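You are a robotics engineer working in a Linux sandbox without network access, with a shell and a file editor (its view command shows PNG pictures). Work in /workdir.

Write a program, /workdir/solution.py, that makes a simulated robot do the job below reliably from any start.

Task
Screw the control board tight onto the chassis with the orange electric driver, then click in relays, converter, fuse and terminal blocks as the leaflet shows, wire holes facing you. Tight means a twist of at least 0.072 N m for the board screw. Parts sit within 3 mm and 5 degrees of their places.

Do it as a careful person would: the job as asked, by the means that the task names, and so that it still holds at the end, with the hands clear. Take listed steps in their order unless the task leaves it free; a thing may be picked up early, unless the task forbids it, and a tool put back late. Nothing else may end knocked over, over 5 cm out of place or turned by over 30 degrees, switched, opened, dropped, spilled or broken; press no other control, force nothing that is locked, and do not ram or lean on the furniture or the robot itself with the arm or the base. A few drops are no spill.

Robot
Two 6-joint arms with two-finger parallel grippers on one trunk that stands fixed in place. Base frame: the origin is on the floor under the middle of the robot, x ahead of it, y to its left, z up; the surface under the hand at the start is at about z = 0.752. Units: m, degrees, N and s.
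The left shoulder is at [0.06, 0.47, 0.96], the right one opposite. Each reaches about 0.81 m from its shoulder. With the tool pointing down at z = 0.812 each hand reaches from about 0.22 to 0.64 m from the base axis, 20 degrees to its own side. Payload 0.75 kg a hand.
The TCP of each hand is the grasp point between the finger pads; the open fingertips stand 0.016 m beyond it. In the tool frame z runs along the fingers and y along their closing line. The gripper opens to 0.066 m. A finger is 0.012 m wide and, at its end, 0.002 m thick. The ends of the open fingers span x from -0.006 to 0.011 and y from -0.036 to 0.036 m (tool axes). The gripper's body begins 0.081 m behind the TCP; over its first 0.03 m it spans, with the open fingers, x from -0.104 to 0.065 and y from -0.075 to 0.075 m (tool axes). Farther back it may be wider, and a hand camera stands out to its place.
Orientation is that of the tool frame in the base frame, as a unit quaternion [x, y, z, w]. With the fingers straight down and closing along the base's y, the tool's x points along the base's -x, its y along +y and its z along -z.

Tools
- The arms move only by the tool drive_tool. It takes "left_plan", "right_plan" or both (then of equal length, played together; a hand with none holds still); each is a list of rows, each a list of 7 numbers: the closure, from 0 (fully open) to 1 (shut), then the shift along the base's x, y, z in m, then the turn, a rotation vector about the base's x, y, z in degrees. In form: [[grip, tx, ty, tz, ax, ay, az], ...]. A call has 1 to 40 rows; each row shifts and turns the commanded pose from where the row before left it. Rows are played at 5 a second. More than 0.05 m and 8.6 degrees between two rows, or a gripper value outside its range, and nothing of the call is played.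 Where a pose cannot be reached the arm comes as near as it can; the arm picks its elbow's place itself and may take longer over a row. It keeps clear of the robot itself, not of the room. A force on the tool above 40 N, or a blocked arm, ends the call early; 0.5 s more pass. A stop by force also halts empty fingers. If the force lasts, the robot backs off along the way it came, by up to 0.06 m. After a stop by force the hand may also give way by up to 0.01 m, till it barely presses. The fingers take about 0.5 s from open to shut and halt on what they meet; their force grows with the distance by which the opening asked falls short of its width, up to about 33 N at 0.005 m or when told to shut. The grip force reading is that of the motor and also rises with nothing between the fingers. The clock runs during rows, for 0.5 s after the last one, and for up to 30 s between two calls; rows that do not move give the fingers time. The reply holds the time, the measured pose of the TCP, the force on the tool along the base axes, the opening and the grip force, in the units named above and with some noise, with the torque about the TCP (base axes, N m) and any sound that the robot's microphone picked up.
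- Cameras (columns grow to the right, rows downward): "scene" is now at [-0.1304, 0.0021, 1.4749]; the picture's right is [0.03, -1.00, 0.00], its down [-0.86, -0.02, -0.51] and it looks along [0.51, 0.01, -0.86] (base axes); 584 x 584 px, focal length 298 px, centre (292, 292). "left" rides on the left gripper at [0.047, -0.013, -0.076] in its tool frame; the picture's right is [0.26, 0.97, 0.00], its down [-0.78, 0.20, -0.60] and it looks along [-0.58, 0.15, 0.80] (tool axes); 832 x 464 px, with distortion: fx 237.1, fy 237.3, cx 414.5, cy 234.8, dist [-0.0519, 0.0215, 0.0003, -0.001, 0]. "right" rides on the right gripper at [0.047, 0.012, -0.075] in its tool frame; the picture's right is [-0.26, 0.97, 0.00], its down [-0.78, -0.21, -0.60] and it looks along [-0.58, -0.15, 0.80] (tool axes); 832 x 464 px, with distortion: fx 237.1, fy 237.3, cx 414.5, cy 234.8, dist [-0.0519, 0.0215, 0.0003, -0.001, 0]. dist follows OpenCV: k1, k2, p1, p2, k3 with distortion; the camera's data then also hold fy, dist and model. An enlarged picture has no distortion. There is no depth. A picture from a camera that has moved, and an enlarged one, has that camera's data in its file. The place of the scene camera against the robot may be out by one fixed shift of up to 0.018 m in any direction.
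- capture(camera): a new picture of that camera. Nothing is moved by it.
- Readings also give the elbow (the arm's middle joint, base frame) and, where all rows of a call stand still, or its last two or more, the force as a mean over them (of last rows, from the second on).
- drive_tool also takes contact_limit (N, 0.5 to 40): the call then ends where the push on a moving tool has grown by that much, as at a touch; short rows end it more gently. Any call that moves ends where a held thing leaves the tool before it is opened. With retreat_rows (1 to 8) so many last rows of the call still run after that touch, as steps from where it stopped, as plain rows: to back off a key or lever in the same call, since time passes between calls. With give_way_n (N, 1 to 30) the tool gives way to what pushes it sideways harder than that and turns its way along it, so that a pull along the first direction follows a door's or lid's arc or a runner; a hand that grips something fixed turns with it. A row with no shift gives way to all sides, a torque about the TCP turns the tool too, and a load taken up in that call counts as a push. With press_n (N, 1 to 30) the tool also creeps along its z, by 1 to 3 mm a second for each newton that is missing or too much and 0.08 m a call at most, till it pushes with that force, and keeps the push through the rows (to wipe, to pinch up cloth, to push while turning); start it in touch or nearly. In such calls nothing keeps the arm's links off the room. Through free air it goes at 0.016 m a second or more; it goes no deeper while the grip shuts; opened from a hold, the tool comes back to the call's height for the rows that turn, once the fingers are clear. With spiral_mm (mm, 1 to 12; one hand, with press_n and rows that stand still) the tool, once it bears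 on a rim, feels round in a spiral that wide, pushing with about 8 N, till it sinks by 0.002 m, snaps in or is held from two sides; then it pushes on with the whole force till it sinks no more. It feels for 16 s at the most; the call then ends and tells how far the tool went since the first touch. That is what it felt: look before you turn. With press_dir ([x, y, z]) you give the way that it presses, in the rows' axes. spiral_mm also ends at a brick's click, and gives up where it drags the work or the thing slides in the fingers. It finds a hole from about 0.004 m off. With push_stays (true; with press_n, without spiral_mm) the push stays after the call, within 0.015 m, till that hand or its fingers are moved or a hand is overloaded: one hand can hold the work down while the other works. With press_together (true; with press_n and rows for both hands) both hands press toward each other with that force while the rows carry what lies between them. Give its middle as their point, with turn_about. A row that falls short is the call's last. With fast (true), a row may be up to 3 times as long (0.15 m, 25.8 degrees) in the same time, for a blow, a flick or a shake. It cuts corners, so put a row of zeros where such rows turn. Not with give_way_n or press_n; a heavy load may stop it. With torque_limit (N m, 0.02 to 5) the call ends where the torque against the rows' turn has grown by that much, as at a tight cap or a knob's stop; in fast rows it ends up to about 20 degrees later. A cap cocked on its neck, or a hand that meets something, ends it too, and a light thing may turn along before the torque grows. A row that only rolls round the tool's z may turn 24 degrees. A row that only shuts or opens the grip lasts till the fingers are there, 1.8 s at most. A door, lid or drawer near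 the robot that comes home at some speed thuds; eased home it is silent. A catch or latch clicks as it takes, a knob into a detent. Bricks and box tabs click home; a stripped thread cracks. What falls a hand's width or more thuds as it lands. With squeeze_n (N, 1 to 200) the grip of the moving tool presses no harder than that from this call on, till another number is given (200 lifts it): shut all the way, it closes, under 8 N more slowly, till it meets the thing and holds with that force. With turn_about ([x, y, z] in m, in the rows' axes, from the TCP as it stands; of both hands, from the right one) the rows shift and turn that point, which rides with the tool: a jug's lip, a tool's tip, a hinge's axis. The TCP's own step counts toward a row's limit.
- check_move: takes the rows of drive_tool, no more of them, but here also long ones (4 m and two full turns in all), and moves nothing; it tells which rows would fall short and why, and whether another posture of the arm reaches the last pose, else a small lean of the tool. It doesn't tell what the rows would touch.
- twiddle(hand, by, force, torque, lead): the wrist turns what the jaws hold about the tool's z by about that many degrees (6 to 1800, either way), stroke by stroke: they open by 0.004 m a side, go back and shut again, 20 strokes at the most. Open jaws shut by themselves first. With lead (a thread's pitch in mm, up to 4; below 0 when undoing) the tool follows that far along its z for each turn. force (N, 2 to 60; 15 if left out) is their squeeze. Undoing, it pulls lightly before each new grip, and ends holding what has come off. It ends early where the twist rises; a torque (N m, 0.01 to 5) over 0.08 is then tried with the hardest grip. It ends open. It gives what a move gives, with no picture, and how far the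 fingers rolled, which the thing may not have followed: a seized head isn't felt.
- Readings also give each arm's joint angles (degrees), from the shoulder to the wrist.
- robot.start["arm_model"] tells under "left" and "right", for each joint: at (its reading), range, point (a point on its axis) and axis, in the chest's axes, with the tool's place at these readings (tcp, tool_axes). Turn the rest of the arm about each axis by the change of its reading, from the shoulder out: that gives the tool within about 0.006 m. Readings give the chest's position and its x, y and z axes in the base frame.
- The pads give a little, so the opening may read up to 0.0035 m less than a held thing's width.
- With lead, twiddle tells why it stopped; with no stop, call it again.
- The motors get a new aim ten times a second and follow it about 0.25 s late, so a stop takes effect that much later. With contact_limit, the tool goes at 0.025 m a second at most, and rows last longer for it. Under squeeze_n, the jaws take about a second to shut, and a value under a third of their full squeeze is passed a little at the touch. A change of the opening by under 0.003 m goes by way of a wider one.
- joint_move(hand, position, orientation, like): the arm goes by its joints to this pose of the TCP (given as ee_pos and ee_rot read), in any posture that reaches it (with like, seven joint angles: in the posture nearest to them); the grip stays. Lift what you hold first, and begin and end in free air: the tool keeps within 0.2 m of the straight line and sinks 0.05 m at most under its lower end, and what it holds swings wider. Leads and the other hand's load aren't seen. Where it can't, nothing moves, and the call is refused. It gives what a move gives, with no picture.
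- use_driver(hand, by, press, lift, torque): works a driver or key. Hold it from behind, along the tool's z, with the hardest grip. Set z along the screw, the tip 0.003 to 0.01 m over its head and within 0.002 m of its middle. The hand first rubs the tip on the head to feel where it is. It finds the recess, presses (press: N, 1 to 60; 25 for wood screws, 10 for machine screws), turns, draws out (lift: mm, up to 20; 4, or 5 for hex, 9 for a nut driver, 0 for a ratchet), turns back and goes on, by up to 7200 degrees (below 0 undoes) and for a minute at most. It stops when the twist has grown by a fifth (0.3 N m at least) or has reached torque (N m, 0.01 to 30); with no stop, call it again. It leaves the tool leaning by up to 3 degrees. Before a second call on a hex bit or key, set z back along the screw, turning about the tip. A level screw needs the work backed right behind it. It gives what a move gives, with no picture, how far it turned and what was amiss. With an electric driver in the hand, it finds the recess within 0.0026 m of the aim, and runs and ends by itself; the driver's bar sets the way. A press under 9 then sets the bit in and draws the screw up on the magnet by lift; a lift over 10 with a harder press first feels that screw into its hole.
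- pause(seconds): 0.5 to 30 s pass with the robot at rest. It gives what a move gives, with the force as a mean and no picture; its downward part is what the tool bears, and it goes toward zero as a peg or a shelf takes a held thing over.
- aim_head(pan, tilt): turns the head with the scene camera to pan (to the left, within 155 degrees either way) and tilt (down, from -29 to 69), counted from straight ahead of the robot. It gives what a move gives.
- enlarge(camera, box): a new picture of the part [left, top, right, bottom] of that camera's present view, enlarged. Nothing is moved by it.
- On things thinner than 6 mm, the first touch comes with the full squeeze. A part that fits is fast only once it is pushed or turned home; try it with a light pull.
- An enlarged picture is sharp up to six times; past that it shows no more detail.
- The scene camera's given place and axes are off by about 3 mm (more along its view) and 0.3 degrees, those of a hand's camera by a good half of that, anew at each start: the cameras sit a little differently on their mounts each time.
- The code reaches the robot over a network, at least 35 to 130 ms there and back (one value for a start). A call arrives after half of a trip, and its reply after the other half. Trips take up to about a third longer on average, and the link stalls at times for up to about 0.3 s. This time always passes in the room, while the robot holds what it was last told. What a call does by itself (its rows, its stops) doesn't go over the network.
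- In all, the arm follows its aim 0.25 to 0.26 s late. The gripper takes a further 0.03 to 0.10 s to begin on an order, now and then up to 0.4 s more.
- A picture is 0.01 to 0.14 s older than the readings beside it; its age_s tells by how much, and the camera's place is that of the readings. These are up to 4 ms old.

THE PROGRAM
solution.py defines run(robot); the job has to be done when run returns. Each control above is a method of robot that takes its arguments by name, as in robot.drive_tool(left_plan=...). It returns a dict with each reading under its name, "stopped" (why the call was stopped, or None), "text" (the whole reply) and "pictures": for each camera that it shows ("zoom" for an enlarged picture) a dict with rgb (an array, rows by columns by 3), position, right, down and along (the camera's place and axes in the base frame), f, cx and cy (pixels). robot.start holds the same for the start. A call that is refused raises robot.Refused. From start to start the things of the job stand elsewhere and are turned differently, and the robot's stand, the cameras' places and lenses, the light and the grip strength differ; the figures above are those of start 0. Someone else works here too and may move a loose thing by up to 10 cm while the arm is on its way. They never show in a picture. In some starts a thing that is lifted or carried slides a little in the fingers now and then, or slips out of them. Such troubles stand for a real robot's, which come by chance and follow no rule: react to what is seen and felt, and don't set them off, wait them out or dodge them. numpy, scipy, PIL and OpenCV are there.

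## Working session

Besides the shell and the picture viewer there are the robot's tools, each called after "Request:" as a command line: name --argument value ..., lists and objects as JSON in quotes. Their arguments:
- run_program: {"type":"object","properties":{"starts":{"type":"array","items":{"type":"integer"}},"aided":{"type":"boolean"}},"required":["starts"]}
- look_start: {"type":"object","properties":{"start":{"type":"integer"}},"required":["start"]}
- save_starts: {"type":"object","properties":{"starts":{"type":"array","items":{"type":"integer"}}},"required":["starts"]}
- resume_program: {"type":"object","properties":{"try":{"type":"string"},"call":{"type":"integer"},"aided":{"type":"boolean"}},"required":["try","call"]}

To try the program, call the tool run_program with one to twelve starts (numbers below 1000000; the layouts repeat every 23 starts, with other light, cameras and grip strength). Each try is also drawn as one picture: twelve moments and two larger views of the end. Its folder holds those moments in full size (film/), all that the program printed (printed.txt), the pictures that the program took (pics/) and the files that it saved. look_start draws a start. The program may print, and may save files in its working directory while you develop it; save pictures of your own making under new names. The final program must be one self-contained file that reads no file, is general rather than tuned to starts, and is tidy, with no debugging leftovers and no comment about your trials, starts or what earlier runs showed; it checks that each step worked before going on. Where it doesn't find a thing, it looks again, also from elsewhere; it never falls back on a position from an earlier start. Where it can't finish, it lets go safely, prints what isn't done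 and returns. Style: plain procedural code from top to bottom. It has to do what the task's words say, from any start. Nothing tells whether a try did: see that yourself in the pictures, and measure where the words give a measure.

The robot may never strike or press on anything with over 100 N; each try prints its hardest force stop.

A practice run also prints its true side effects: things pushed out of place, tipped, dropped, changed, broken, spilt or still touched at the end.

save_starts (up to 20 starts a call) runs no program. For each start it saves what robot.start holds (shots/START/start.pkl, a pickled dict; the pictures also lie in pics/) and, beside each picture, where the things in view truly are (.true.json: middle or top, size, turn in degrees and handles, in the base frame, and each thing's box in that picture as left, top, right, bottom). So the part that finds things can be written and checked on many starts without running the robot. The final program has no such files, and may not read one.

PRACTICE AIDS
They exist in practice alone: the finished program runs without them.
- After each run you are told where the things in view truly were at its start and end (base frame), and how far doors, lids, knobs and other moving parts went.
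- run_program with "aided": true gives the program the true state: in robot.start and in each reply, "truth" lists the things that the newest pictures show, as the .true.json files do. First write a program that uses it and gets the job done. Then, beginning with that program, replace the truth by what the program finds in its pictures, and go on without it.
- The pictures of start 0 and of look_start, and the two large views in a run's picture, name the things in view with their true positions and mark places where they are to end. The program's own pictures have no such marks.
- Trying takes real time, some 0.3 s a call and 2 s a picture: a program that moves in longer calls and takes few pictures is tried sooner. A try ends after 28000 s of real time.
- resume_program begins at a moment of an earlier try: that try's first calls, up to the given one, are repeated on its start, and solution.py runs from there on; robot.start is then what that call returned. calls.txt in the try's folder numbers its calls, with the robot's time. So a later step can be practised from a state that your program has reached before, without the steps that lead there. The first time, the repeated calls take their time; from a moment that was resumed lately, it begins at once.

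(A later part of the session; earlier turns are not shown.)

```bash
cd /workdir && ls src dev && wc -l src/* && diff -ru /tmp/src_045 src | head -300; cat /tmp/t1.py
```

```text
dev:
all.py
ba.py
ba2.py
base.py
blk.py
cand_038.py
cand_044.py
cfg.json
chk.py
drives.pkl
drivestat.py
e1.py
e10.py
e11.py
e12.py
e13.py
e14.py
e15.py
e16.py
e17.py
e2.py
e3.py
e4.py
e5.py
e6.py
e7.py
e8.py
e9.py
endscrews.py
env.py
errm.py
faults.py
fing.py
fits.pkl
fits2.pkl
full.py
good_034.py
good_038.py
good_045.py
hooks.py
hooks0.py
kin.py
lab.py
lab2.py
lab3.py
labset.py
lint.py
mbar.py
mdrv.py
merits.sh
mock.py
models0.py
mont.py
movesim.py
plot.py
rec.py
rel.py
rev.py
scr.py
scr0.pkl
scr2.py
scset.pkl
scset.py
sock.py
strip.py
sub.py
t1.py
t2.py
tfind.py
tightchk.py
tload.py
tr.py
tscrew.py
tsurvey.py
util.py
why.py
x.py

src:
a_geo.py
b_arm.py
c_vis.py
d_models.py
e_look.py
f_move.py
g_find.py
h_plan.py
i_hand.py
j_steps.py
z_run.py
    88 src/a_geo.py
   134 src/b_arm.py
   266 src/c_vis.py
   163 src/d_models.py
   210 src/e_look.py
   325 src/f_move.py
   429 src/g_find.py
   221 src/h_plan.py
   364 src/i_hand.py
   417 src/j_steps.py
   149 src/z_run.py
  2766 total
diff -ru /tmp/src_045/g_find.py src/g_find.py
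--- /tmp/src_045/g_find.py	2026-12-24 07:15:42.878459209 +0000
+++ src/g_find.py	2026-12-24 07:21:30.077034745 +0000
@@ -189,7 +189,10 @@
 
 def judge(views, model, frame, blockers):
     """Fit the model to the first view. Its merit tells how well all the views bear it out: about 1 or more if the
-    thing is there."""
+    thing is there. A solid in which a screw would be buried doesn't excuse its not being seen."""
+    if model["colour"] == "metal":
+        gaps = distances(carry(frame, np.outer(mm(3, 7, 11), Z)), packed(blockers)).min(1)
+        blockers = [box for box, apart in zip(blockers, gaps) if apart > 1.5 * MM]
     small, raised_up = model["small"], model["colour"] in ("steel", "board", "orange") and not model["small"]
     sigma = spread(5, (1.5, 1.5, 8)) if raised_up else spread((2, 2, 0.05), (0.2, 0.2, 8))
     fits = []
@@ -214,6 +217,15 @@
     return max(fits, key=lambda found: found["merit"], default={"merit": 0})
 
 
+def find_shank(pictures, found, blockers):
+    """Swing a lying screw about its head, which is easier to fit, to where its thread glitters."""
+    model, head = MODELS["screw"], carry(found["frame"], Z * 0.018)
+    views = close_views(pictures, model, head)
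+    frames = [nudged(found["frame"], np.r_[0 * Z, Z * angle], head) for angle in np.radians(range(0, 360, 6))]
+    swung = judge(views, model, max(frames, key=lambda frame: filling(views[0], model, frame, [])), blockers)
+    return swung if swung["merit"] > found["merit"] and swung["hits"] > 12 else found
+
+
 def read_print(picture, kind, face):
     """How clearly the print on a part's top, which lies at this frame, reads from the front (1) or from behind (-1)."""
     text, width, shade = PRINTS[kind]
diff -ru /tmp/src_045/i_hand.py src/i_hand.py
--- /tmp/src_045/i_hand.py	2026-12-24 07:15:42.878486239 +0000
+++ src/i_hand.py	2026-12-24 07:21:30.077506666 +0000
@@ -17,6 +17,8 @@
             note("  other", found["merit"], found["merit"] and twist_between(thing["frame"], found["frame"], spot) / spread(1, 1))  # DEV
             if found["merit"] > best["merit"] + 0.12:
                 best, thing["marks"] = found, np.zeros(2)
+    if thing["kind"] == "screw" and lean_of(best["frame"]) > 45:
+        best = find_shank(pictures, best, blockers)
     for picture in pictures: sketch(job, picture, model, best["frame"], blockers)  # DEV
     if best["merit"] < 0.8:
         forget(job, thing)
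@@ -171,7 +173,8 @@
                 found, least = other, other["score"]
     note("load", found["hits"], found["share"], twist_between(arm["hold"], found["frame"], PAD) / spread(1, 1), "tip", (found["frame"] - arm["hold"])[:3, 3] * 1000)  # DEV
     for view in views: sketch(job, view, model, found["frame"], blockers)  # DEV
-    if found["hits"] > 10 and found["share"] > 0.38:
+    arm["load seen"] = found["hits"] > 10 and found["share"] > 0.38
+    if arm["load seen"]:
         arm["hold"] = found["frame"]
     return load_frame(arm)
 
diff -ru /tmp/src_045/j_steps.py src/j_steps.py
--- /tmp/src_045/j_steps.py	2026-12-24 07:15:42.878546620 +0000
+++ src/j_steps.py	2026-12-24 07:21:30.078214407 +0000
@@ -156,6 +156,8 @@
     arm = fetch(job, "screw", seats)
     for _ in range(3):
         seat, watcher = bring_over(job, arm, seats, 0.007)
+        if not arm["load seen"] and job["failures"] < 3:
+            raise Trouble("the screw doesn't point down from the fingers")
         feel_in(job, arm, watcher, shifted(seat, Z * 0.007), 0.6 * MM)
         push(job, arm, hand_for(arm, seat, -1.5 * MM), 0.5)
         if (load_frame(arm) - seat)[2, 3] > MM:
diff -ru /tmp/src_045/z_run.py src/z_run.py
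--- /tmp/src_045/z_run.py	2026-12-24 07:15:42.878437649 +0000
+++ src/z_run.py	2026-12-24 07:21:30.078684967 +0000
@@ -58,7 +58,7 @@
 
 
 def put_away(job, arm):
-    """Put what the hand holds in a safe place."""
+    """Put what the hand holds in a safe place; a screw that can't be made out in it goes down the way it lay."""
     thing = arm["load"]
     if thing["kind"] == "driver":
         return_driver(job)
@@ -69,6 +69,8 @@
         room = room_for(job, thing)
         sides = [stops for stops in stops_for(job, thing)
                  if stops and seat_for_load(room, arm, stops)[0] < OUT_OF_REACH]
+        if thing["kind"] == "screw" and not arm["load seen"]:
+            sides.reverse()
         put_down(job, arm, (sides + [[thing["home"]]])[0])
 
 
exec(open('/workdir/dev/env.py').read())
R='045_start240'
for yaw in (180,-172,-160,0):
  for n in (283,287):
    job,a,k=snap('046_start240',221,'look_closely')
    arm,thing=a;things_of(job,'grey terminal block')[0]['frame']=None
    thing['frame']=upright(mm(410.4,-307.6,744.83),yaw)@pose(rotation=turn(Y,82))@pose(-Z*.018)
    pose_arm(arm,R,n);job['robot']=Files(R,[n,n+1])
    look_closely(job,arm,thing);print('=>',yaw_of(thing['frame']),lean_of(thing['frame']),carry(thing['frame'],Z*.018)*1000)
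```

```bash
cd /workdir && cat src/g_find.py
```

```text
# ------------------------------------------------------------------ finding things

def new_thing(kind, frame=None, model=None):
    return {"kind": kind, "frame": frame, "model": model or MODELS[kind], "seat": None, "home": None, "tight": False,
            "marks": np.zeros(2), "tried": [], "shaken": False, "faint": False}


def things_of(job, kind):
    return [thing for thing in job["things"] if thing["kind"] == kind]


def middle_of(thing):
    return carry(thing["frame"], thing["model"]["middle"])


def lose(job, thing, point):
    """Note that a thing has gone astray near this point."""
    thing.update(frame=None, seat=None, shaken=True)
    job["lost at"][thing["kind"]] = point


def forget(job, thing):
    """Give up a thing's place; one that has been given up twice is passed over in later pictures."""
    job["misses"].append((thing["kind"], middle_of(thing)))
    thing["frame"] = None


def bench_tiles(view):
    """Rows of boxes that cover the bench in the scene camera's view."""
    whole = len(view["free"])
    pixels = np.clip(project(view, [[0.2, 0.72, MAT], [0.2, -0.72, MAT], [0.95, 0, MAT + 0.28]]), 0, whole)
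    side = round(whole * view["f"] / 1400)
    counts = np.minimum(np.ceil(np.ptp(pixels, axis=0) / side), whole // side).astype(int)
    left, top = np.clip((pixels.min(0) + pixels.max(0) - counts * side) // 2, 0, whole - counts * side).astype(int)
    return [[[x, y, x + side, y + side] for x in range(left, left + counts[0] * side, side)]
            for y in range(top, top + counts[1] * side, side)]


def bench_picture(job):
    """The whole bench, put together from enlarged pictures that are evened out by a wide one."""
    wide = job["robot"].capture(camera="scene")["pictures"]["scene"]["rgb"]
    shots = [[job["robot"].enlarge(camera="scene", box=box)["pictures"]["zoom"] for box in row] for row in job["tiles"]]
    rgb = np.vstack([np.hstack([shot["rgb"] * np.float32(wide[y0:y1, x0:x1].mean((0, 1)) / shot["rgb"].mean((0, 1)))
                                for shot, (x0, y0, x1, y1) in zip(*row)]) for row in zip(shots, job["tiles"])])
    if job["gains"] is None:
        job["gains"] = mat_gains(rgb)
    return as_picture(dict(shots[0][0], rgb=rgb), job["scene"]["frame"], job["gains"])


def cut_out(picture, points, most):
    """The part of a picture round the points, reduced to so many pixels a side at most."""
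    whole = np.array(picture["free"].shape[::-1])
    pixels = project(picture, points)
    low = np.clip(pixels.min(0) - 16, 0, whole - 32).astype(int)
    high = np.clip(pixels.max(0) + 16, low + 32, whole).astype(int)
    step = int((high - low).max() // most) + 1
    size = np.maximum((high - low) // step, 1)
    part = slice(low[1], low[1] + size[1] * step), slice(low[0], low[0] + size[0] * step)
    return {"frame": picture["frame"], "f": picture["f"] / step, "centre": (picture["centre"] + 0.5 - low) / step - 0.5,
            **{key: cv2.resize(picture[key][part], size, interpolation=cv2.INTER_AREA) for key in ("rgb", "free")}}


def looks(tones, colour):
    """Where no other colour fits much better than this one."""
    best = np.min([colour_distance(tones, other) for other in COLOURS if other != "metal"], 0)
    return colour_distance(tones, colour) < np.minimum(1.3 * best + 0.05, 0.6)


def bench_grid(step, height):
    x, y = np.meshgrid(np.arange(0.2, 1.0, step), np.arange(-0.74, 0.74, step), indexing="ij")
    return np.stack([x, y, np.full_like(x, height)], -1)


def on_map(cells, points):
    """What a map of the bench, in cells of 4 mm, holds at these points."""
    return sample(cells, (np.asarray(points)[..., 1::-1] - [-0.74, 0.2]) / (4 * MM))


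def unexplained(job, picture, but, on_work):
    """Where the picture shows none of the known things but trays; or, with on_work, where it shows their plates."""
    taken, work = np.zeros((2, *picture["free"].shape), np.uint8)
    for thing in standing(job, but):
        boxes = solids_of([thing])
        if thing["kind"] in ("chassis", "board", "board rest", "screw plate"):
            paint(work, picture, np.vstack([corners(box) for box in boxes]), 1)
            boxes = boxes[1:]
        for box in [] if thing["kind"] == "bench" or "tray" in thing["kind"] else boxes:
            paint(taken, picture, around(corners(box), 2.5 * MM), 1)
    return picture["free"] * ((work == on_work) & (taken == 0))


def patches(rgb, colour, size):
    """Where a picture has this colour. Bare metal of this size (pixels) is told by being brighter than what is round
    it or, seen from close by, paler."""
    if colour != "metal":
        return looks(tone(rgb), colour)
    backdrop = cv2.medianBlur(np.clip(rgb, 0, 255).astype(np.uint8), min(int(size * 0.7), 60) * 2 + 3)
    tint, tint_round = (norm(tone(each)[..., 1:]) for each in (rgb, backdrop))
    paler = (tint < 0.7 * tint_round - 0.04) & (size > 36)
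    return ((rgb[..., 0] > 1.15 * backdrop[..., 0] + 9) | paler) & (tint < 0.28)


def glitter(picture, size):
    """Where the picture is mottled, as on the thread and the facets of a screw of this size (pixels)."""
    shades = cv2.GaussianBlur(tone(picture["rgb"])[..., 0], (0, 0), 0.6)
    return cv2.cornerMinEigenVal(shades, int(np.clip(size / 6, 4, 14))) > 0.0025


def likely_spots(job, picture, model, but=(), on_work=False):
    """Places on the bench where the picture has a patch of the model's colour and size, the clearest first."""
    cells = 12
    grid = bench_grid(model["size"] / cells, MAT + model["rests"][0][1] * MM)
    pixels = project(picture, grid)
    patch = np.float32(patches(sample(picture["rgb"], pixels), model["colour"], cells))
    if model["colour"] == "metal":
        size = 0.8 * model["size"] * picture["f"] / (picture["frame"][2, 3] - MAT)
        patch = (patch if on_work else 0.6 * patch + 0.4) * sample(np.float32(glitter(picture, size)), pixels)
    patch *= sample(unexplained(job, picture, but, on_work), pixels) > 250
    patch *= on_map(job["bench"], on_level(picture, pixels, MAT))
    near, far = (cv2.GaussianBlur(patch, (0, 0), cells * k, borderType=cv2.BORDER_CONSTANT) for k in (0.36, 1))
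    response = near - far * model["small"]
    peaks = (response == cv2.dilate(response, np.ones((7, 7)))) & (response > 0.025)
    peaks &= grid[..., 0] < (0.85 if model["small"] else 1)
    return grid[peaks][np.argsort(-response[peaks])]


def resting_place(job, picture, spot, height):
    """Where the ray to the spot first comes to this height over the mat or something flat on it."""
    pixel, best = project(picture, spot), None
    for centre, half in solids_of(standing(job)):
        point = on_level(picture, pixel, centre[2, 3] + half[2] + height)
        flat = centre[2, 2] > 0.99 and half[:2].min() > 0.019
        if flat and np.all(np.abs(carry(inverse(centre), point))[:2] < half[:2] - 5 * MM):
            best = point if best is None or point[2] > best[2] else best
    return spot if best is None else best


def filling(picture, model, frame, blockers):
    """How much more of a small thing's outline is filled with its colour, or glitters, than of a band round it."""
    size = model["size"] * picture["f"] / carry(inverse(picture["frame"]), frame[:3, 3])[2]
    if "signs" not in picture:
        coloured = patches(picture["rgb"], model["colour"], size)
        mottled = glitter(picture, size) if model["colour"] == "metal" else coloured
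        picture["signs"] = np.dstack([mottled * (0.5 + 0.5 * coloured), mottled & coloured])
    inside, band = np.zeros((2, *picture["free"].shape), np.uint8)
    for box in placed(model["solids"], frame):
        paint(inside, picture, corners(box), 1)
        paint(band, picture, corners((box[0], box[1] + 5 * MM)), 1)
    for box in placed(model["solids"], frame):
        paint(band, picture, corners((box[0], box[1] + 1.5 * MM)), 0)
    shares = []
    for mask in (inside, band):
        rows, columns = np.nonzero(mask & picture["free"])
        some = np.c_[columns, rows][::len(rows) // 300 + 1]
        eye = picture["frame"][:3, 3]
        some = some[~hidden(eye, eye + rays(picture, some) * (norm(frame[:3, 3] - eye) - model["size"]), blockers)]
        shares.append(picture["signs"][some[:, 1], some[:, 0]].sum(0) / max(len(some), 1))
    return np.max(shares[0] - 2 * shares[1])


def rough_frames(job, picture, model, spot, blockers):
    """The few ways of lying near the spot that suit the picture best."""
    size = model["size"]
    blur = np.clip(round(size / 14 * picture["f"] / carry(inverse(picture["frame"]), spot)[2], 1), 1.2, 4.5)
    steps = sorted(range(-6, 7), key=abs)
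    offsets = np.array([pose((x * size / 14, y * size / 14, 0)) for x in steps for y in steps])
    starts = []
    for rotation, height, period in model["rests"]:
        level = on_level(picture, project(picture, spot), MAT + height * MM)
        middle = resting_place(job, picture, spot, height * MM) if model["small"] else level
        ranked = []
        for yaw in range(0, period, 12):
            frames = offsets @ upright(middle, wrap(yaw, period)) @ pose(rotation=rotation) @ pose(-model["middle"])
            scores = rank_frames(picture, model, frames, blur, blockers)
            ranked.append((scores.max(), frames[scores.argmax()]))
        starts += sorted(ranked, key=lambda entry: -entry[0])[:period // 90 + 2]
    least = max(0.1, 0.6 * max(score for score, _ in starts))
    return [fit([picture], model, frame, spread((size * 100, size * 100, 0.05), (0.3, 0.3, 10)),
                (round(2 * blur) + 1, 4, 3), blockers, carry(frame, model["middle"]))["frame"]
            for score, frame in starts if score > least]


def close_views(pictures, model, spot):
    return [cut_out(picture, around(spot, model["radius"] + model["size"] / 2), 260 if model["small"] else 900)
            for picture in pictures]


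def judge(views, model, frame, blockers):
    """Fit the model to the first view. Its merit tells how well all the views bear it out: about 1 or more if the
    thing is there. A solid in which a screw would be buried doesn't excuse its not being seen."""
    if model["colour"] == "metal":
        gaps = distances(carry(frame, np.outer(mm(3, 7, 11), Z)), packed(blockers)).min(1)
        blockers = [box for box, apart in zip(blockers, gaps) if apart > 1.5 * MM]
    small, raised_up = model["small"], model["colour"] in ("steel", "board", "orange") and not model["small"]
    sigma = spread(5, (1.5, 1.5, 8)) if raised_up else spread((2, 2, 0.05), (0.2, 0.2, 8))
    fits = []
    for view in views:
        start = fits[0]["frame"] if fits else frame
        found = fit([view], model, start, sigma, (6, 4, 3) if small and not fits else (10, 7, 5, 4, 3), blockers,
                    carry(start, model["middle"]))
        extra = filling(view, model, found["frame"], blockers) if small else 0.35
        extra += 0.1 * (model["colour"] == "metal") + 0.12 * (small and lean_of(start) < 45)
        fits.append(dict(found, merit=found["hits"] / (found["shown"] + 6) + extra))
    weights = [min(each["shown"], 20) + 1 for each in fits]
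    return dict(fits[0], merit=np.average([each["merit"] for each in fits], weights=weights))


def match_near(job, pictures, model, spot, blockers):
    """The best fit of the model near the spot in the first picture, however it lies; the others are witnesses."""
    rough = cut_out(pictures[0], around(spot, model["radius"] + model["size"] / 2), 110 if model["small"] else 260)
    if model["colour"] == "tray":
        rough["free"] = unexplained(job, rough, (), False)
    views = close_views(pictures, model, spot)
    fits = [judge(views, model, frame, blockers) for frame in rough_frames(job, rough, model, spot, blockers)]
    return max(fits, key=lambda found: found["merit"], default={"merit": 0})


def find_shank(pictures, found, blockers):
    """Swing a lying screw about its head, which is easier to fit, to where its thread glitters."""
    model, head = MODELS["screw"], carry(found["frame"], Z * 0.018)
    views = close_views(pictures, model, head)
    frames = [nudged(found["frame"], np.r_[0 * Z, Z * angle], head) for angle in np.radians(range(0, 360, 6))]
    swung = judge(views, model, max(frames, key=lambda frame: filling(views[0], model, frame, [])), blockers)
    return swung if swung["merit"] > found["merit"] and swung["hits"] > 12 else found


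def read_print(picture, kind, face):
    """How clearly the print on a part's top, which lies at this frame, reads from the front (1) or from behind (-1)."""
    text, width, shade = PRINTS[kind]
    ink = cv2.putText(np.zeros((120, 400), np.uint8), text, (20, 90), cv2.FONT_HERSHEY_SIMPLEX, 2.5, 255, 9)
    left, top, wide, high = cv2.boundingRect(ink)
    ink = cv2.resize(ink[top:top + high, left:left + wide], (round(4 * width), 23), interpolation=cv2.INTER_AREA)
    ink = cv2.GaussianBlur(np.pad(np.float32(ink) * shade, 2), (0, 0), 1)
    reach = 0.425 * PARTS[kind][1][1]
    points = [[mm(x, y, 0) for y in np.arange(reach, -reach, -0.25)] for x in np.arange(6, -6, -0.25)]
    shades = tone(sample(picture["rgb"], project(picture, carry(face, points))))[..., 0]
    front, behind = (cv2.matchTemplate(shades, each, cv2.TM_CCOEFF_NORMED).max() for each in (ink, ink[::-1, ::-1]))
    note("print", kind, front, behind)  # DEV
    return np.clip((front - behind) / 0.15, -1, 1) if max(front, behind) > 0.55 else 0.0


def read_marks(job, picture, thing):
    """Tell a part's top by its print or screws, and its front by that print or by its wire holes; turn its frame to
    suit. thing["marks"] sums up how clearly the front and the top have been seen."""
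    (centre, half), = solids_of([thing])
    eye, blockers = picture["frame"][:3, 3], blockers_for(job, [thing])
    grid = np.stack(np.meshgrid(*[np.linspace(-0.7, 0.7, 15)] * 2), -1).reshape(-1, 2)
    for i, (axis, marked) in enumerate(((0, -1), (2, 1))):
        side = np.sign((eye - centre[:3, 3]) @ centre[:3, axis])
        points = carry(centre, np.insert(grid, axis, side, 1) * half)
        facing = unit(eye - points.mean(0)) @ centre[:3, axis] * side
        pixels = project(picture, points)
        shown = (sample(picture["free"], pixels) > 250) & ~hidden(eye, points, blockers)
        if facing > 0.25 and shown.mean() > 0.7 and (axis == 2 or thing["kind"] not in PRINTS):
            shades = tone(sample(picture["rgb"], pixels[shown]))[:, 0]
            plane = np.c_[grid[shown], np.ones(shown.sum())]
            busy = np.ptp(np.percentile(shades - plane @ np.linalg.lstsq(plane, shades, rcond=None)[0], [4, 96]))
            note("marks", thing["kind"], axis, side, facing, busy)  # DEV
            thing["marks"][i] += side * marked * np.clip((busy - 0.3) / 0.15, -1, 1) * min(2 * facing, 1)
            if thing["kind"] in PRINTS:
                reading = read_print(picture, thing["kind"], centre @ pose(Z * half[2] * side, turn(X, 90 - 90 * side)))
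                thing["marks"] += reading, side * abs(reading)
    for mark, axis in zip(thing["marks"], (Z, X)):
        if mark < 0:
            thing["frame"] = nudged(thing["frame"], np.r_[0 * Z, thing["frame"][:3, :3] @ axis * np.pi], centre[:3, 3])
    thing["marks"] = np.abs(thing["marks"])


def find_kind(job, picture, kind, most, near=None):
    """Fits of up to so many things of this kind that the picture shows and that aren't known yet: on the mat and the
    trays or, near a given point, on the work itself."""
    model, blockers, fits, chosen = MODELS[kind], blockers_for(job), [], []
    misses = [point for other, point in job["misses"] if other == kind]
    known = [point for point in misses if (norm(misses - point) < 0.012).sum() > 1]
    known += [middle_of(thing) for thing in standing(job) if thing["model"].get("colour") == model["colour"]]
    spots = likely_spots(job, picture, model, on_work=near is not None)
    if kind == "screw plate":
        spots = [spot for spot in spots if gap(spot[None], obstacles_for(job, but=things_of(job, "bench"))) > 0.008]
    for spot in [spot for spot in spots if near is None or norm((spot - near)[:2]) < 0.16][:5 + 13 * model["small"]]:
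        found = match_near(job, [picture], model, spot, blockers)
        note("  try", kind, spot, found.get("hits"), found.get("share"), found["merit"])  # DEV
        if found["merit"] > (0.85 if near is None else 1.05) and found["hits"] > (7 if near is None else 11):
            fits.append(found)
        chosen, taken = [], list(known)
        for found in sorted(fits, key=lambda each: -each["merit"]):
            middle = carry(found["frame"], model["middle"])
            alone = all(norm(middle - point) > 0.55 * model["size"] for point in taken)
            if len(chosen) < most and alone and on_map(job["bench"], middle):
                chosen.append(found)
                taken.append(middle)
        if len(chosen) == most and chosen[-1]["merit"] > 1.2 and near is None:
            break
    for found in chosen:  # DEV
        note("found", kind, carry(found["frame"], model["middle"]) * 1000, yaw_of(found["frame"]), lean_of(found["frame"]), found["hits"], found["share"], found["merit"])  # DEV
    return chosen


def find_in_sockets(job, picture, kind):
    """Fits of parts of this kind that stand in those of their sockets that should be empty."""
    model, blockers, fits = MODELS[kind], blockers_for(job), []
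    known = [middle_of(thing) for thing in standing(job) if thing["kind"] == kind]
    for frame in [on_board(job, x, y, SOCKET_FLOOR + 2) for other, x, y in SOCKETS if other == kind]:
        middle = carry(frame, model["middle"])
        if all(norm(middle - point) > 0.02 for point in known):
            views = close_views([picture], model, middle)
            start = search(views, model, frame, spread((1, 1, 2.5), 2), blockers, middle)
            fits.append(judge(views, model, start["frame"], blockers))
            note("socket", kind, fits[-1]["hits"], fits[-1]["share"], fits[-1]["merit"], twist_between(frame, fits[-1]["frame"], middle) / spread(1, 1))  # DEV
    return [found for found in fits if found["merit"] * found["share"] > 0.97]


def find_missing(job, picture, kinds=MODELS):
    """Look in the picture for each thing whose place isn't known."""
    for kind in kinds:
        missing = [thing for thing in things_of(job, kind) if thing["frame"] is None]
        fits = find_in_sockets(job, picture, kind) if missing and kind in job["lost at"] else []
        if len(fits) < len(missing):
            fits += find_kind(job, picture, kind, len(missing) - len(fits))
        if len(fits) < len(missing) and kind in job["lost at"]:
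            fits += find_kind(job, picture, kind, 1, job["lost at"][kind])
        for thing, found in zip(missing, fits):
            frame = found["frame"]
            faint = thing["model"]["small"] and (found["merit"] < 1.1 or lean_of(frame) > 45)
            thing.update(frame=frame, marks=np.zeros(2), faint=faint)
            holder, rest = things_of(job, "holder")[0], things_of(job, "board rest")[0]
            if kind in PARTS:
                read_marks(job, picture, thing)
            elif kind == "chassis":
                level_scene(job, picture, thing)
            elif kind == "board" and thing["home"] is None and rest["frame"] is None:
                rest["frame"] = upright([*frame[:2, 3], MAT], yaw_of(frame))
            elif kind == "driver" and holder["frame"] is not None and (inverse(holder["frame"]) @ frame)[1, 3] < 0:
                holder["frame"] = holder["frame"] @ upright(0 * Z, 180 * (thing["home"] is None))


def level_scene(job, picture, chassis):
    """The chassis lies level on the mat: that tells how the scene camera truly sits."""
    level = upright([*chassis["frame"][:2, 3], MAT + 12 * MM], wrap(yaw_of(chassis["frame"]), 180))
    seen = chassis["frame"] @ upright(0 * Z, 180 * round((yaw_of(level) - yaw_of(chassis["frame"])) / 180))
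    picture["frame"] = job["scene"]["frame"] = level @ inverse(seen) @ picture["frame"]
    chassis["frame"] = level


def map_mat(job, picture):
    """Note where the mat is bare and how far it reaches, in cells of 4 mm."""
    tones = tone(sample(picture["rgb"], project(picture, bench_grid(4 * MM, MAT))))
    job["bare"] = np.uint8(colour_distance(tones, "mat") < 0.17)
    labels = cv2.connectedComponents(cv2.morphologyEx(job["bare"], cv2.MORPH_OPEN, np.ones((11, 11))))[1]
    areas = np.bincount(labels[labels > 0], minlength=1)
    mat = np.uint8(areas[labels] >= 0.15 * areas.max())
    job["bench"] = cv2.fillConvexPoly(np.zeros_like(mat), cv2.convexHull(cv2.findNonZero(mat)), 1)


def take_stock(job, picture):
    """Check in a picture of the whole bench that the loose things are still in their places, and find the rest. A tray
    or stand that isn't found close to its place is taken to be merely covered."""
    map_mat(job, picture)
    doubtful = []
    for thing in standing(job):
        if thing["kind"] not in ("bench", "chassis") and not thing["seat"]:
            model, blockers = thing["model"], blockers_for(job, [thing])
            found = judge(close_views([picture], model, middle_of(thing)), model, thing["frame"], blockers)
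            note("stock", thing["kind"], found["hits"], found["shown"], found["merit"])  # DEV
            if found["merit"] < 0.85 and found["shown"] > (12 if model["small"] else 60):
                doubtful.append((thing, thing["frame"]))
    for thing, _ in doubtful:
        thing["frame"] = None
    find_missing(job, picture)
    for thing, frame in doubtful:
        if thing["kind"] not in HANDLED and (thing["frame"] is None or norm((thing["frame"] - frame)[:3, 3]) > 0.115):
            thing["frame"] = frame


def survey(job):
    for arm in job["arms"]:
        if not arm["load"]:
            park(job, arm)
    picture = bench_picture(job)
    for arm in job["arms"]:
        mask_arm(picture, arm)
    take_stock(job, picture)
    sketch_all(job, picture)  # DEV


def loose_things(job, kind):
    return [thing for thing in standing(job) if thing["kind"] == kind and not thing["seat"]]


def sure_things(job, kind):
    """The loose things of this kind, after a close look at those that were made out only faintly. Such a one that no
    hand can look at or take doesn't count."""
    for thing in loose_things(job, kind):
        try:
            if thing["faint"]:
                thing["faint"] = False
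                if not inspect(job, thing) and least_cost(job, thing) >= OUT_OF_REACH:
                    forget(job, thing)
        except Trouble:
            if thing["frame"] is not None:
                raise
    return loose_things(job, kind)


def look_about(job, kind, count):
    """Look with the hands' cameras till so many loose things of this kind are known: where one was lost or else behind
    the chassis, then all over the bench."""
    first = job["lost at"].get(kind, middle_of(things_of(job, "chassis")[0]) + X * 0.13) * [1, 1, 0] + Z * MAT
    points = [np.array([x, y * side, MAT]) for side in (-1, 1) for x, y in (
        (0.4, 0.08), (0.58, 0.08), (0.76, 0.1), (0.76, 0.35), (0.55, 0.33), (0.34, 0.3), (0.38, 0.56), (0.65, 0.58))]
    for point in [first] + sorted(points, key=lambda point: norm(point - first)):
        arm = job["arms"][int(point[1] < 0)]
        q = viewpoint(job, arm, point, 0.25, (75, 62, 50, 40)) if len(sure_things(job, kind)) < count else None
        if q is not None:
            travel(job, arm, q)
            sight(job, arm)
            find_missing(job, hand_picture(job, arm, around(point, 0.15)), [kind])


def hunt(job, kind):
    """Find a loose thing of this kind."""
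    survey(job)
    look_about(job, kind, 1)
    if not sure_things(job, kind):
        for point in [point for other, point in job["misses"] if other == kind]:
            job["lost at"].setdefault(kind, point)
        job["misses"] = []
        raise Trouble("no " + kind + " is to be seen")
```

```bash
cd /workdir && cat src/i_hand.py
```

```text
# ------------------------------------------------------------------ taking and putting

def look_closely(job, arm, thing):
    """Find a thing anew from the hand's camera; returns the picture."""
    model, spot, blockers = thing["model"], middle_of(thing), blockers_for(job, [thing])
    room = around(spot, model["radius"] + 0.015)
    pictures = [hand_picture(job, arm, room), scene_picture(job, room)]
    start = search(pictures[:1], model, thing["frame"], spread((3, 3, 1), (0.5, 0.5, 3)), blockers, spot)
    best = judge(close_views(pictures, model, spot), model, start["frame"], blockers)
    note("close", thing["kind"], best["hits"], best["shown"], best["merit"], twist_between(thing["frame"], best["frame"], spot) / spread(1, 1))  # DEV
    if model["small"] and best["merit"] < 1.3:
        spots = [other for other in likely_spots(job, pictures[0], model, [thing]) if norm(other - spot) < 0.035]
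        for other in [spot] + spots[:2]:
            found = match_near(job, pictures, model, other, blockers)
            note("  other", found["merit"], found["merit"] and twist_between(thing["frame"], found["frame"], spot) / spread(1, 1))  # DEV
            if found["merit"] > best["merit"] + 0.12:
                best, thing["marks"] = found, np.zeros(2)
    if thing["kind"] == "screw" and lean_of(best["frame"]) > 45:
        best = find_shank(pictures, best, blockers)
    for picture in pictures: sketch(job, picture, model, best["frame"], blockers)  # DEV
    if best["merit"] < 0.8:
        forget(job, thing)
        raise Trouble("the " + thing["kind"] + " isn't where it was seen")
    thing["frame"] = best["frame"]
    for picture in pictures if thing["kind"] in PARTS else ():
        read_marks(job, picture, thing)
    return pictures[0]


def inspect(job, thing):
    """Go and look at a thing from close by; tells whether a hand could."""
    middle, blockers = middle_of(thing), blockers_for(job, [thing])
    for arm in sorted(job["arms"], key=lambda arm: norm(arm["shoulder"] - middle)):
        q = viewpoint(job, arm, middle, 0.18, (62, 75, 50, 40),
                      suits=lambda q: sees(arm, q, around(middle + Z * 0.008, 0.002), blockers))
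        if q is not None:
            travel(job, arm, q)
            sight(job, arm)
            look_closely(job, arm, thing)
            return True
    return False


def find_front(job, thing):
    """Look at a terminal block's long sides till it is clear which one has the wire holes."""
    middle, blockers = middle_of(thing), blockers_for(job, [thing])
    for arm in sorted(job["arms"], key=lambda arm: norm(arm["shoulder"] - middle)):
        for front in (thing["frame"][:3, 0], -thing["frame"][:3, 0]):
            def suits(q):
                eye = (hand_frame(arm, q) @ arm["mount"])[:3, 3]
                face = around(middle + front * 0.007, 0.006)
                return unit(eye - middle) @ front > 0.45 and sees(arm, q, face, blockers)

            q = viewpoint(job, arm, middle, 0.18, (40, 52, 30), sorted(range(-135, 136, 15), key=abs), suits)
            if q is not None and thing["marks"][0] < 0.6:
                travel(job, arm, q)
                look_closely(job, arm, thing)
    if thing["marks"][0] < 0.3:
        raise Trouble("the wire holes of the " + thing["kind"] + " aren't to be seen")


def close_on(job, arm, thing, grip, width):
    """Shut the fingers on the thing and check that they hold it."""
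    set_opening(job, arm, 0)
    hold = inverse(hand_frame(arm)) @ thing["frame"]
    note("opening", arm["opening"] * 1000, width * 1000, twist_between(inverse(grip), hold, PAD) / spread(1, 1))  # DEV
    least = 0.008 if skew_of(thing["kind"], grip) > 6 else width - 0.006
    if not least < arm["opening"] < width + 0.002:
        set_opening(job, arm, opening_for(max(width, arm["opening"])))
        glide(job, arm, backed_off(thing["kind"], hand_frame(arm)), learn=False)
        raise Trouble("the fingers didn't close on the " + thing["kind"] + " as they should")
    arm["hold"] = nudged(inverse(grip), twist_between(inverse(grip), hold, PAD) * [1, 0, 1, 0, 1, 0], PAD)
    arm["load"], arm["width"], arm["first hold"] = thing, min(width, arm["opening"] + 0.002), arm["hold"]


def lift(job, arm, goal):
    """Raise the hand with what it has just gripped; if that jams, ease off and go on straight up from there."""
    for _ in range(3):
        glide(job, arm, goal, learn=False)
        if arm["in step"]:
            return
        get_in_step(job, arm)
        goal = shifted(hand_frame(arm), Z * (goal - hand_frame(arm))[2, 3])
    if (goal - hand_frame(arm))[2, 3] > 0.025:
        raise Trouble("the " + let_go(job, arm)["kind"] + " doesn't come free")


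def take(job, plan):
    """Go to the thing, look at it, grip and lift it. Returns False, with an empty hand, if it lies otherwise than
    the plan has it."""
    thing, arm, grip, kind = plan["thing"], plan["arm"], plan["grip"], plan["thing"]["kind"]
    planned = thing["frame"] @ grip
    near = joints_for(arm, planned)
    travel(job, arm, joints_for(arm, backed_off(kind, planned), near), opening_for(plan["width"], plan["wide"]))
    make_room(job, arm, near)
    sight(job, arm)
    picture = look_closely(job, arm, thing)
    change = twist_between(planned, thing["frame"] @ grip)
    if norm(change[:3]) > 0.012 or norm(change[3:]) > np.radians(12):
        return False
    thing["tried"].append(planned)
    glide(job, arm, backed_off(kind, thing["frame"] @ grip, 0.4))
    model, point, blockers = thing["model"], carry(thing["frame"] @ grip, PAD), blockers_for(job, [thing])
    pictures = [picture, hand_picture(job, arm, around(middle_of(thing), model["radius"] + 0.005))]
    found = fit(pictures, model, thing["frame"], spread(2, (1, 1, 2)), (10, 7, 5, 3), blockers, point)
    last = fit(pictures[1:], model, found["frame"], spread(0.3, 0.3), (4, 3), blockers, point)
    note("near", found["hits"], found["share"], last["share"], twist_between(thing["frame"], found["frame"], point) / spread(1, 1))  # DEV
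    sketch(job, pictures[1], model, last["frame"], blockers)  # DEV
    if last["share"] < 0.2 and last["shown"] > 15:
        return False
    thing["frame"] = last["frame"]
    if thing["home"] is None:
        thing["home"] = thing["frame"]
    if point[2] - lowest_point(model, thing["frame"]) < 0.009:
        settle(job, arm, shifted(thing["frame"] @ grip, Z * 0.004), 1.3 * MM)
        push(job, arm, thing["frame"] @ grip, 0.3)
    else:
        settle(job, arm, thing["frame"] @ grip, 1.3 * MM)
    close_on(job, arm, thing, grip, plan["width"])
    lift(job, arm, shifted(thing["frame"] @ grip, Z * (0.08 if kind == "driver" else 0.035)))
    if skew_of(kind, grip) >= 6:
        measure_load(job, arm)
    return True


def make_room(job, arm, q):
    """Send the other arm away if it is close to this posture."""
    other = other_arm(job, arm)
    if not other["load"] and clearance(arm, q, present_shape(arm), packed(arm_solids(other))) < 0.02:
        park(job, other)


def load_frame(arm):
    return hand_frame(arm) @ arm["hold"]


def hand_for(arm, frame, above=0.0):
    """The hand's frame that has its load at this frame, or so much above it."""
    return shifted(frame, Z * above) @ inverse(arm["hold"])


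def load_views(job, arm, cameras, point, reach):
    """Pictures of this part of the load from the head and from these arms' cameras, all in the hand's frame."""
    point = carry(load_frame(arm), point)
    room = around(point, reach)
    pictures = [scene_picture(job, room)]
    pictures += [hand_picture(job, each, room, 700 if each is arm else 1100) for each in cameras if each]
    to_hand = inverse(hand_frame(arm))
    views = [dict(picture, frame=to_hand @ picture["frame"]) for picture in pinned(job, pictures, point)]
    return views, placed(blockers_for(job, [arm["load"]]), to_hand)


def measure_load(job, arm, watcher=None):
    """See how the load truly sits in the hand; returns its frame."""
    thing, model, hold = arm["load"], arm["load"]["model"], arm["hold"]
    views, blockers = load_views(job, arm, (watcher, arm), model["middle"], model["radius"] + 0.008)
    if thing["kind"] in PARTS:
        views = close_views(views, model, carry(hold, model["middle"]))
    swing = min(0.02 / model["radius"], 1) ** 0.5
    usual = spread((1.2, 0.8, 1.2), np.array([2, 3, 2]) * swing)
    found = search(views, model, hold, usual, blockers, PAD, 5 if thing["kind"] == "screw" else 2)
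    if found["share"] < 0.7:
        guesses = [(hold, spread((4, 0.8, 4), (1, 14 * swing, 1)))]
        guesses += [(arm["first hold"], usual)] if thing["kind"] == "screw" else []
        guesses += [(hold @ upright(0 * Z, yaw), spread(2, 4))
                    for yaw in (-50, -32, -15, 15, 32, 50) if thing["kind"] in PARTS]
        least = 1.35 * found["score"] + 3
        for start, sigma in guesses:
            other = search(views, model, start, sigma, blockers, PAD, 2 if len(guesses) > 2 else 6)
            if other["score"] > least and gap(PAD[None], packed(placed(model["solids"], other["frame"]))) < 5 * MM:
                found, least = other, other["score"]
    note("load", found["hits"], found["share"], twist_between(arm["hold"], found["frame"], PAD) / spread(1, 1), "tip", (found["frame"] - arm["hold"])[:3, 3] * 1000)  # DEV
    for view in views: sketch(job, view, model, found["frame"], blockers)  # DEV
    arm["load seen"] = found["hits"] > 10 and found["share"] > 0.38
    if arm["load seen"]:
        arm["hold"] = found["frame"]
    return load_frame(arm)


def measure_tip(job, arm, watcher):
    """Make sure of where the driver's tip is, from close by."""
    model, hold = arm["load"]["model"], arm["hold"]
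    views, blockers = load_views(job, arm, [watcher], Z * 0.015, 0.03)
    found = fit(views, model, hold, spread(1, 0.2), (12, 8, 6, 4, 3), blockers)
    note("tip", found["hits"], found["share"], (found["frame"] - arm["hold"])[:3, 3] * 1000)  # DEV
    for view in views: sketch(job, view, model, found["frame"], blockers)  # DEV
    if found["share"] > 0.5:
        arm["hold"] = found["frame"]


def watch(job, arm, hand, point):
    """Bring the other hand's camera to bear on the point at which this one will work; returns that arm or None."""
    other, kind = other_arm(job, arm), arm["load"]["kind"]
    postures = [joints_for(arm, frame, arm["q"]) for frame in (hand, backed_off(kind, hand))]
    busy = [box for q in postures if q is not None for box in arm_solids(arm, q)]
    blockers = blockers_for(job, [arm["load"]]) + placed(gripper_solids(arm), hand)
    shape, points = hand_shape(other, 0.066), around(point + Z * 0.008, 0.006)

    def suits(q):
        return clearance(other, q, shape, packed(busy)) > 0.025 and sees(other, q, points, blockers)

    eye = (hand_frame(other) @ other["mount"])[:3, 3]
    if norm(eye - point) > 0.27 or unit(eye - point)[2] > 0.7 or other["opening"] < 0.06 or not suits(other["q"]):
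        q = viewpoint(job, other, point, 0.2, (30, 40, 22, 52), suits=suits)
        if q is None:
            park(job, other)
            return None
        travel(job, other, q)
        sight(job, other)
    return other


def seat_for_load(room, arm, seats):
    """The effort of the easiest of these frames for the load as it sits in the hand, and that frame."""
    for spare in mm(4, 9):
        cost, seat = best_seat(room, arm, inverse(arm["hold"]), arm["width"], [shifted(s, Z * spare) for s in seats])
        if cost < OUT_OF_REACH:
            break
    return cost, shifted(seat, -Z * spare)


def choose_seat(job, arm, seats):
    """The easiest of the seats for the load as it sits in the hand, or else one that it only just gets to."""
    room, grip = room_for(job, arm["load"]), inverse(arm["hold"])
    cost, seat = seat_for_load(room, arm, seats)
    if cost < OUT_OF_REACH:
        return seat
    postures = [(joints_for(arm, seat @ grip), seat) for seat in seats]
    postures = [(q, seat) for q, seat in postures if q is not None
                and clearance(arm, q, hand_shape(arm, arm["opening"]), room["obstacles"]) > -3 * MM]
    if not postures:
        raise Trouble("the " + arm["load"]["kind"] + " doesn't sit well in the hand")
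    return min(postures, key=lambda entry: strain(entry[0]))[1]


def bring_over(job, arm, seats, depth=0.0, watched=True):
    """Carry the load to just over the easiest of the seats, which lie so deep under their mouth, and measure it there;
    anew if it has moved in the hand. Returns that seat and the arm that looks on."""
    thing = arm["load"]
    for _ in range(3):
        seat = choose_seat(job, arm, seats)
        q = joints_for(arm, hand_for(arm, seat, depth + 0.022), joints_for(arm, hand_for(arm, seat)))
        if q is None:
            raise Trouble("the " + arm["name"] + " hand doesn't reach")
        travel(job, arm, q)
        watcher = watch(job, arm, hand_for(arm, seat), seat[:3, 3] + Z * depth) if watched else None
        if not thing["model"]["small"]:
            sight(job, arm)
            measure_load(job, arm, watcher)
        glide(job, arm, hand_for(arm, seat, depth + (0.019 if thing["kind"] == "screw" else 0.008)))
        sight(job, arm)
        before = load_frame(arm)
        if norm(twist_between(before, measure_load(job, arm, watcher)) / spread(3, 5)) < 1:
            break
    return seat, watcher


def feel_in(job, arm, watcher, mouth, slack):
    """Dab the load at a hole, each time where that most likely is, till it sinks in."""
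    steps = np.arange(-3, 3.01, 0.2) * MM
    offsets = np.array([(x, y, 0) for x in steps for y in steps])
    apart = norm(offsets[:, None] - offsets)
    chance, drift = (1 + (norm(offsets) / MM) ** 2) ** -2.0, np.zeros(3)
    for dab in range(18):
        offset = offsets[(np.exp(-apart ** 2 / (slack ** 2 + 0.5 * MM ** 2)) @ chance).argmax()]
        target = shifted(mouth, offset - drift)
        if dab % 3 == 2:
            glide(job, arm, hand_for(arm, target, 0.019 - 0.004 * (dab % 2)))
            measure_load(job, arm, watcher)
        settle(job, arm, hand_for(arm, target, 0.003), 1.5 * MM)
        push(job, arm, hand_for(arm, target, -1.5 * MM), 1.2)
        tip = (load_frame(arm) - mouth)[:3, 3]
        note("dab", dab, (target - mouth)[:2, 3] * 1000, tip * 1000)  # DEV
        if tip[2] < -1.0 * MM:
            push(job, arm, hand_for(arm, shifted(mouth, tip * [0.5, 0.5, 0]), -4 * MM), 1.5)
            note("deeper", (load_frame(arm) - mouth)[:3, 3] * 1000)  # DEV
            if (load_frame(arm) - mouth)[2, 3] < -2.3 * MM:
                return
        chance *= 1 - 0.8 * np.exp(-(norm((offsets - tip)[:, :2]) / slack) ** 2)
        drift = np.clip(drift + (tip - offset) * [0.45, 0.45, 0], -2 * MM, 2 * MM)
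    raise Trouble("the " + arm["load"]["kind"] + " doesn't go in")


def stir_in(job, arm, watcher, mouth):
    """Bear down on a socket with the part and stir, till it sinks in."""
    for x, y in ((0, 0), (0, 0), (1.5, 0), (-1.5, 0), (0, 1.5), (0, -1.5)):
        target = shifted(mouth, mm(x, y, 0))
        settle(job, arm, hand_for(arm, target, 0.004), 1.5 * MM)
        push(job, arm, hand_for(arm, target, -2.5 * MM), 6, 2, 3.5 * MM)
        note("stir", x, y, (load_frame(arm) - mouth)[:3, 3] * 1000)  # DEV
        if (load_frame(arm) - mouth)[2, 3] < -1.8 * MM or has_clicked(job):
            return
        glide(job, arm, hand_for(arm, mouth, 0.008), learn=False)
        measure_load(job, arm, watcher)
    raise Trouble("the " + arm["load"]["kind"] + " doesn't go in")


def has_clicked(job):
    """Whether a part has been heard to snap in, and not to pop out again."""
    return job["heard"].rfind("snap") > job["heard"].rfind("pop")


def let_go(job, arm, wide=True):
    """Open the fingers and draw the hand back; returns what it held."""
    thing, hand = arm["load"], hand_frame(arm)
    thing["frame"], arm["load"] = load_frame(arm), None
    set_opening(job, arm, opening_for(arm["width"], wide))
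    ways_out = [backed_off(thing["kind"], hand), shifted(hand, -0.05 * hand[:3, 2]),
                backed_off(thing["kind"], hand, 0.5)]
    reachable = [frame for frame in ways_out if line_joints(arm, arm["q"], frame)]
    glide(job, arm, (reachable + ways_out)[0], 0.07, learn=False)
    return thing


def put_down(job, arm, frames):
    seat, _ = bring_over(job, arm, frames, watched=False)
    make_room(job, arm, arm["q"])
    push(job, arm, hand_for(arm, seat, -MM), 0.8, 2)
    if (load_frame(arm) - seat)[2, 3] > 6 * MM:
        job["bare"][norm(bench_grid(4 * MM, seat[2, 3]) - seat[:3, 3]) < 0.03] = 0
        raise Trouble("the " + arm["load"]["kind"] + " doesn't come down to the bench there")
    let_go(job, arm)["tried"] = []


def way_in_hand(arm):
    return {"cost": 0, "thing": arm["load"], "arm": arm, "grip": inverse(arm["hold"]), "width": arm["width"],
            "stop": None}


def lies_on_board(job, thing):
    return np.all(np.abs(carry(inverse(on_board(job, 0, 0, 0)), middle_of(thing))[:2]) < mm(75, 110))


def fetch(job, kind, seats):
    """Get a loose thing of this kind, first of all one that lies on the board, into a hand that can bring it to one of
    the seats; returns that arm."""
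    for tries in range(7):
        if not sure_things(job, kind):
            hunt(job, kind)
        things = loose_things(job, kind)
        things = [thing for thing in things if lies_on_board(job, thing)] or things
        if "terminal" in kind and things[0]["marks"][0] < 0.6:
            find_front(job, things[0])
        plan = plan_fetch(job, [ways_to_take(job, thing) for thing in things], seats)
        if plan is None and not tries:
            inspect(job, things[0])
        elif plan is None:
            neighbours = in_the_way(job, things[0])
            if not neighbours:
                for thing in things:
                    forget(job, thing)
                raise Trouble("no hand can get at the " + kind)
            put_aside(job, neighbours[0])
        elif take(job, plan):
            if skew_of(kind, plan["grip"]) >= 6:
                plan = plan_fetch(job, [[way_in_hand(plan["arm"])]], seats)
            if plan is None:
                break
            if plan["stop"] is None:
                return plan["arm"]
            put_down(job, plan["arm"], [plan["stop"]])
    raise Trouble("the " + kind + " doesn't come into a hand the right way")
```

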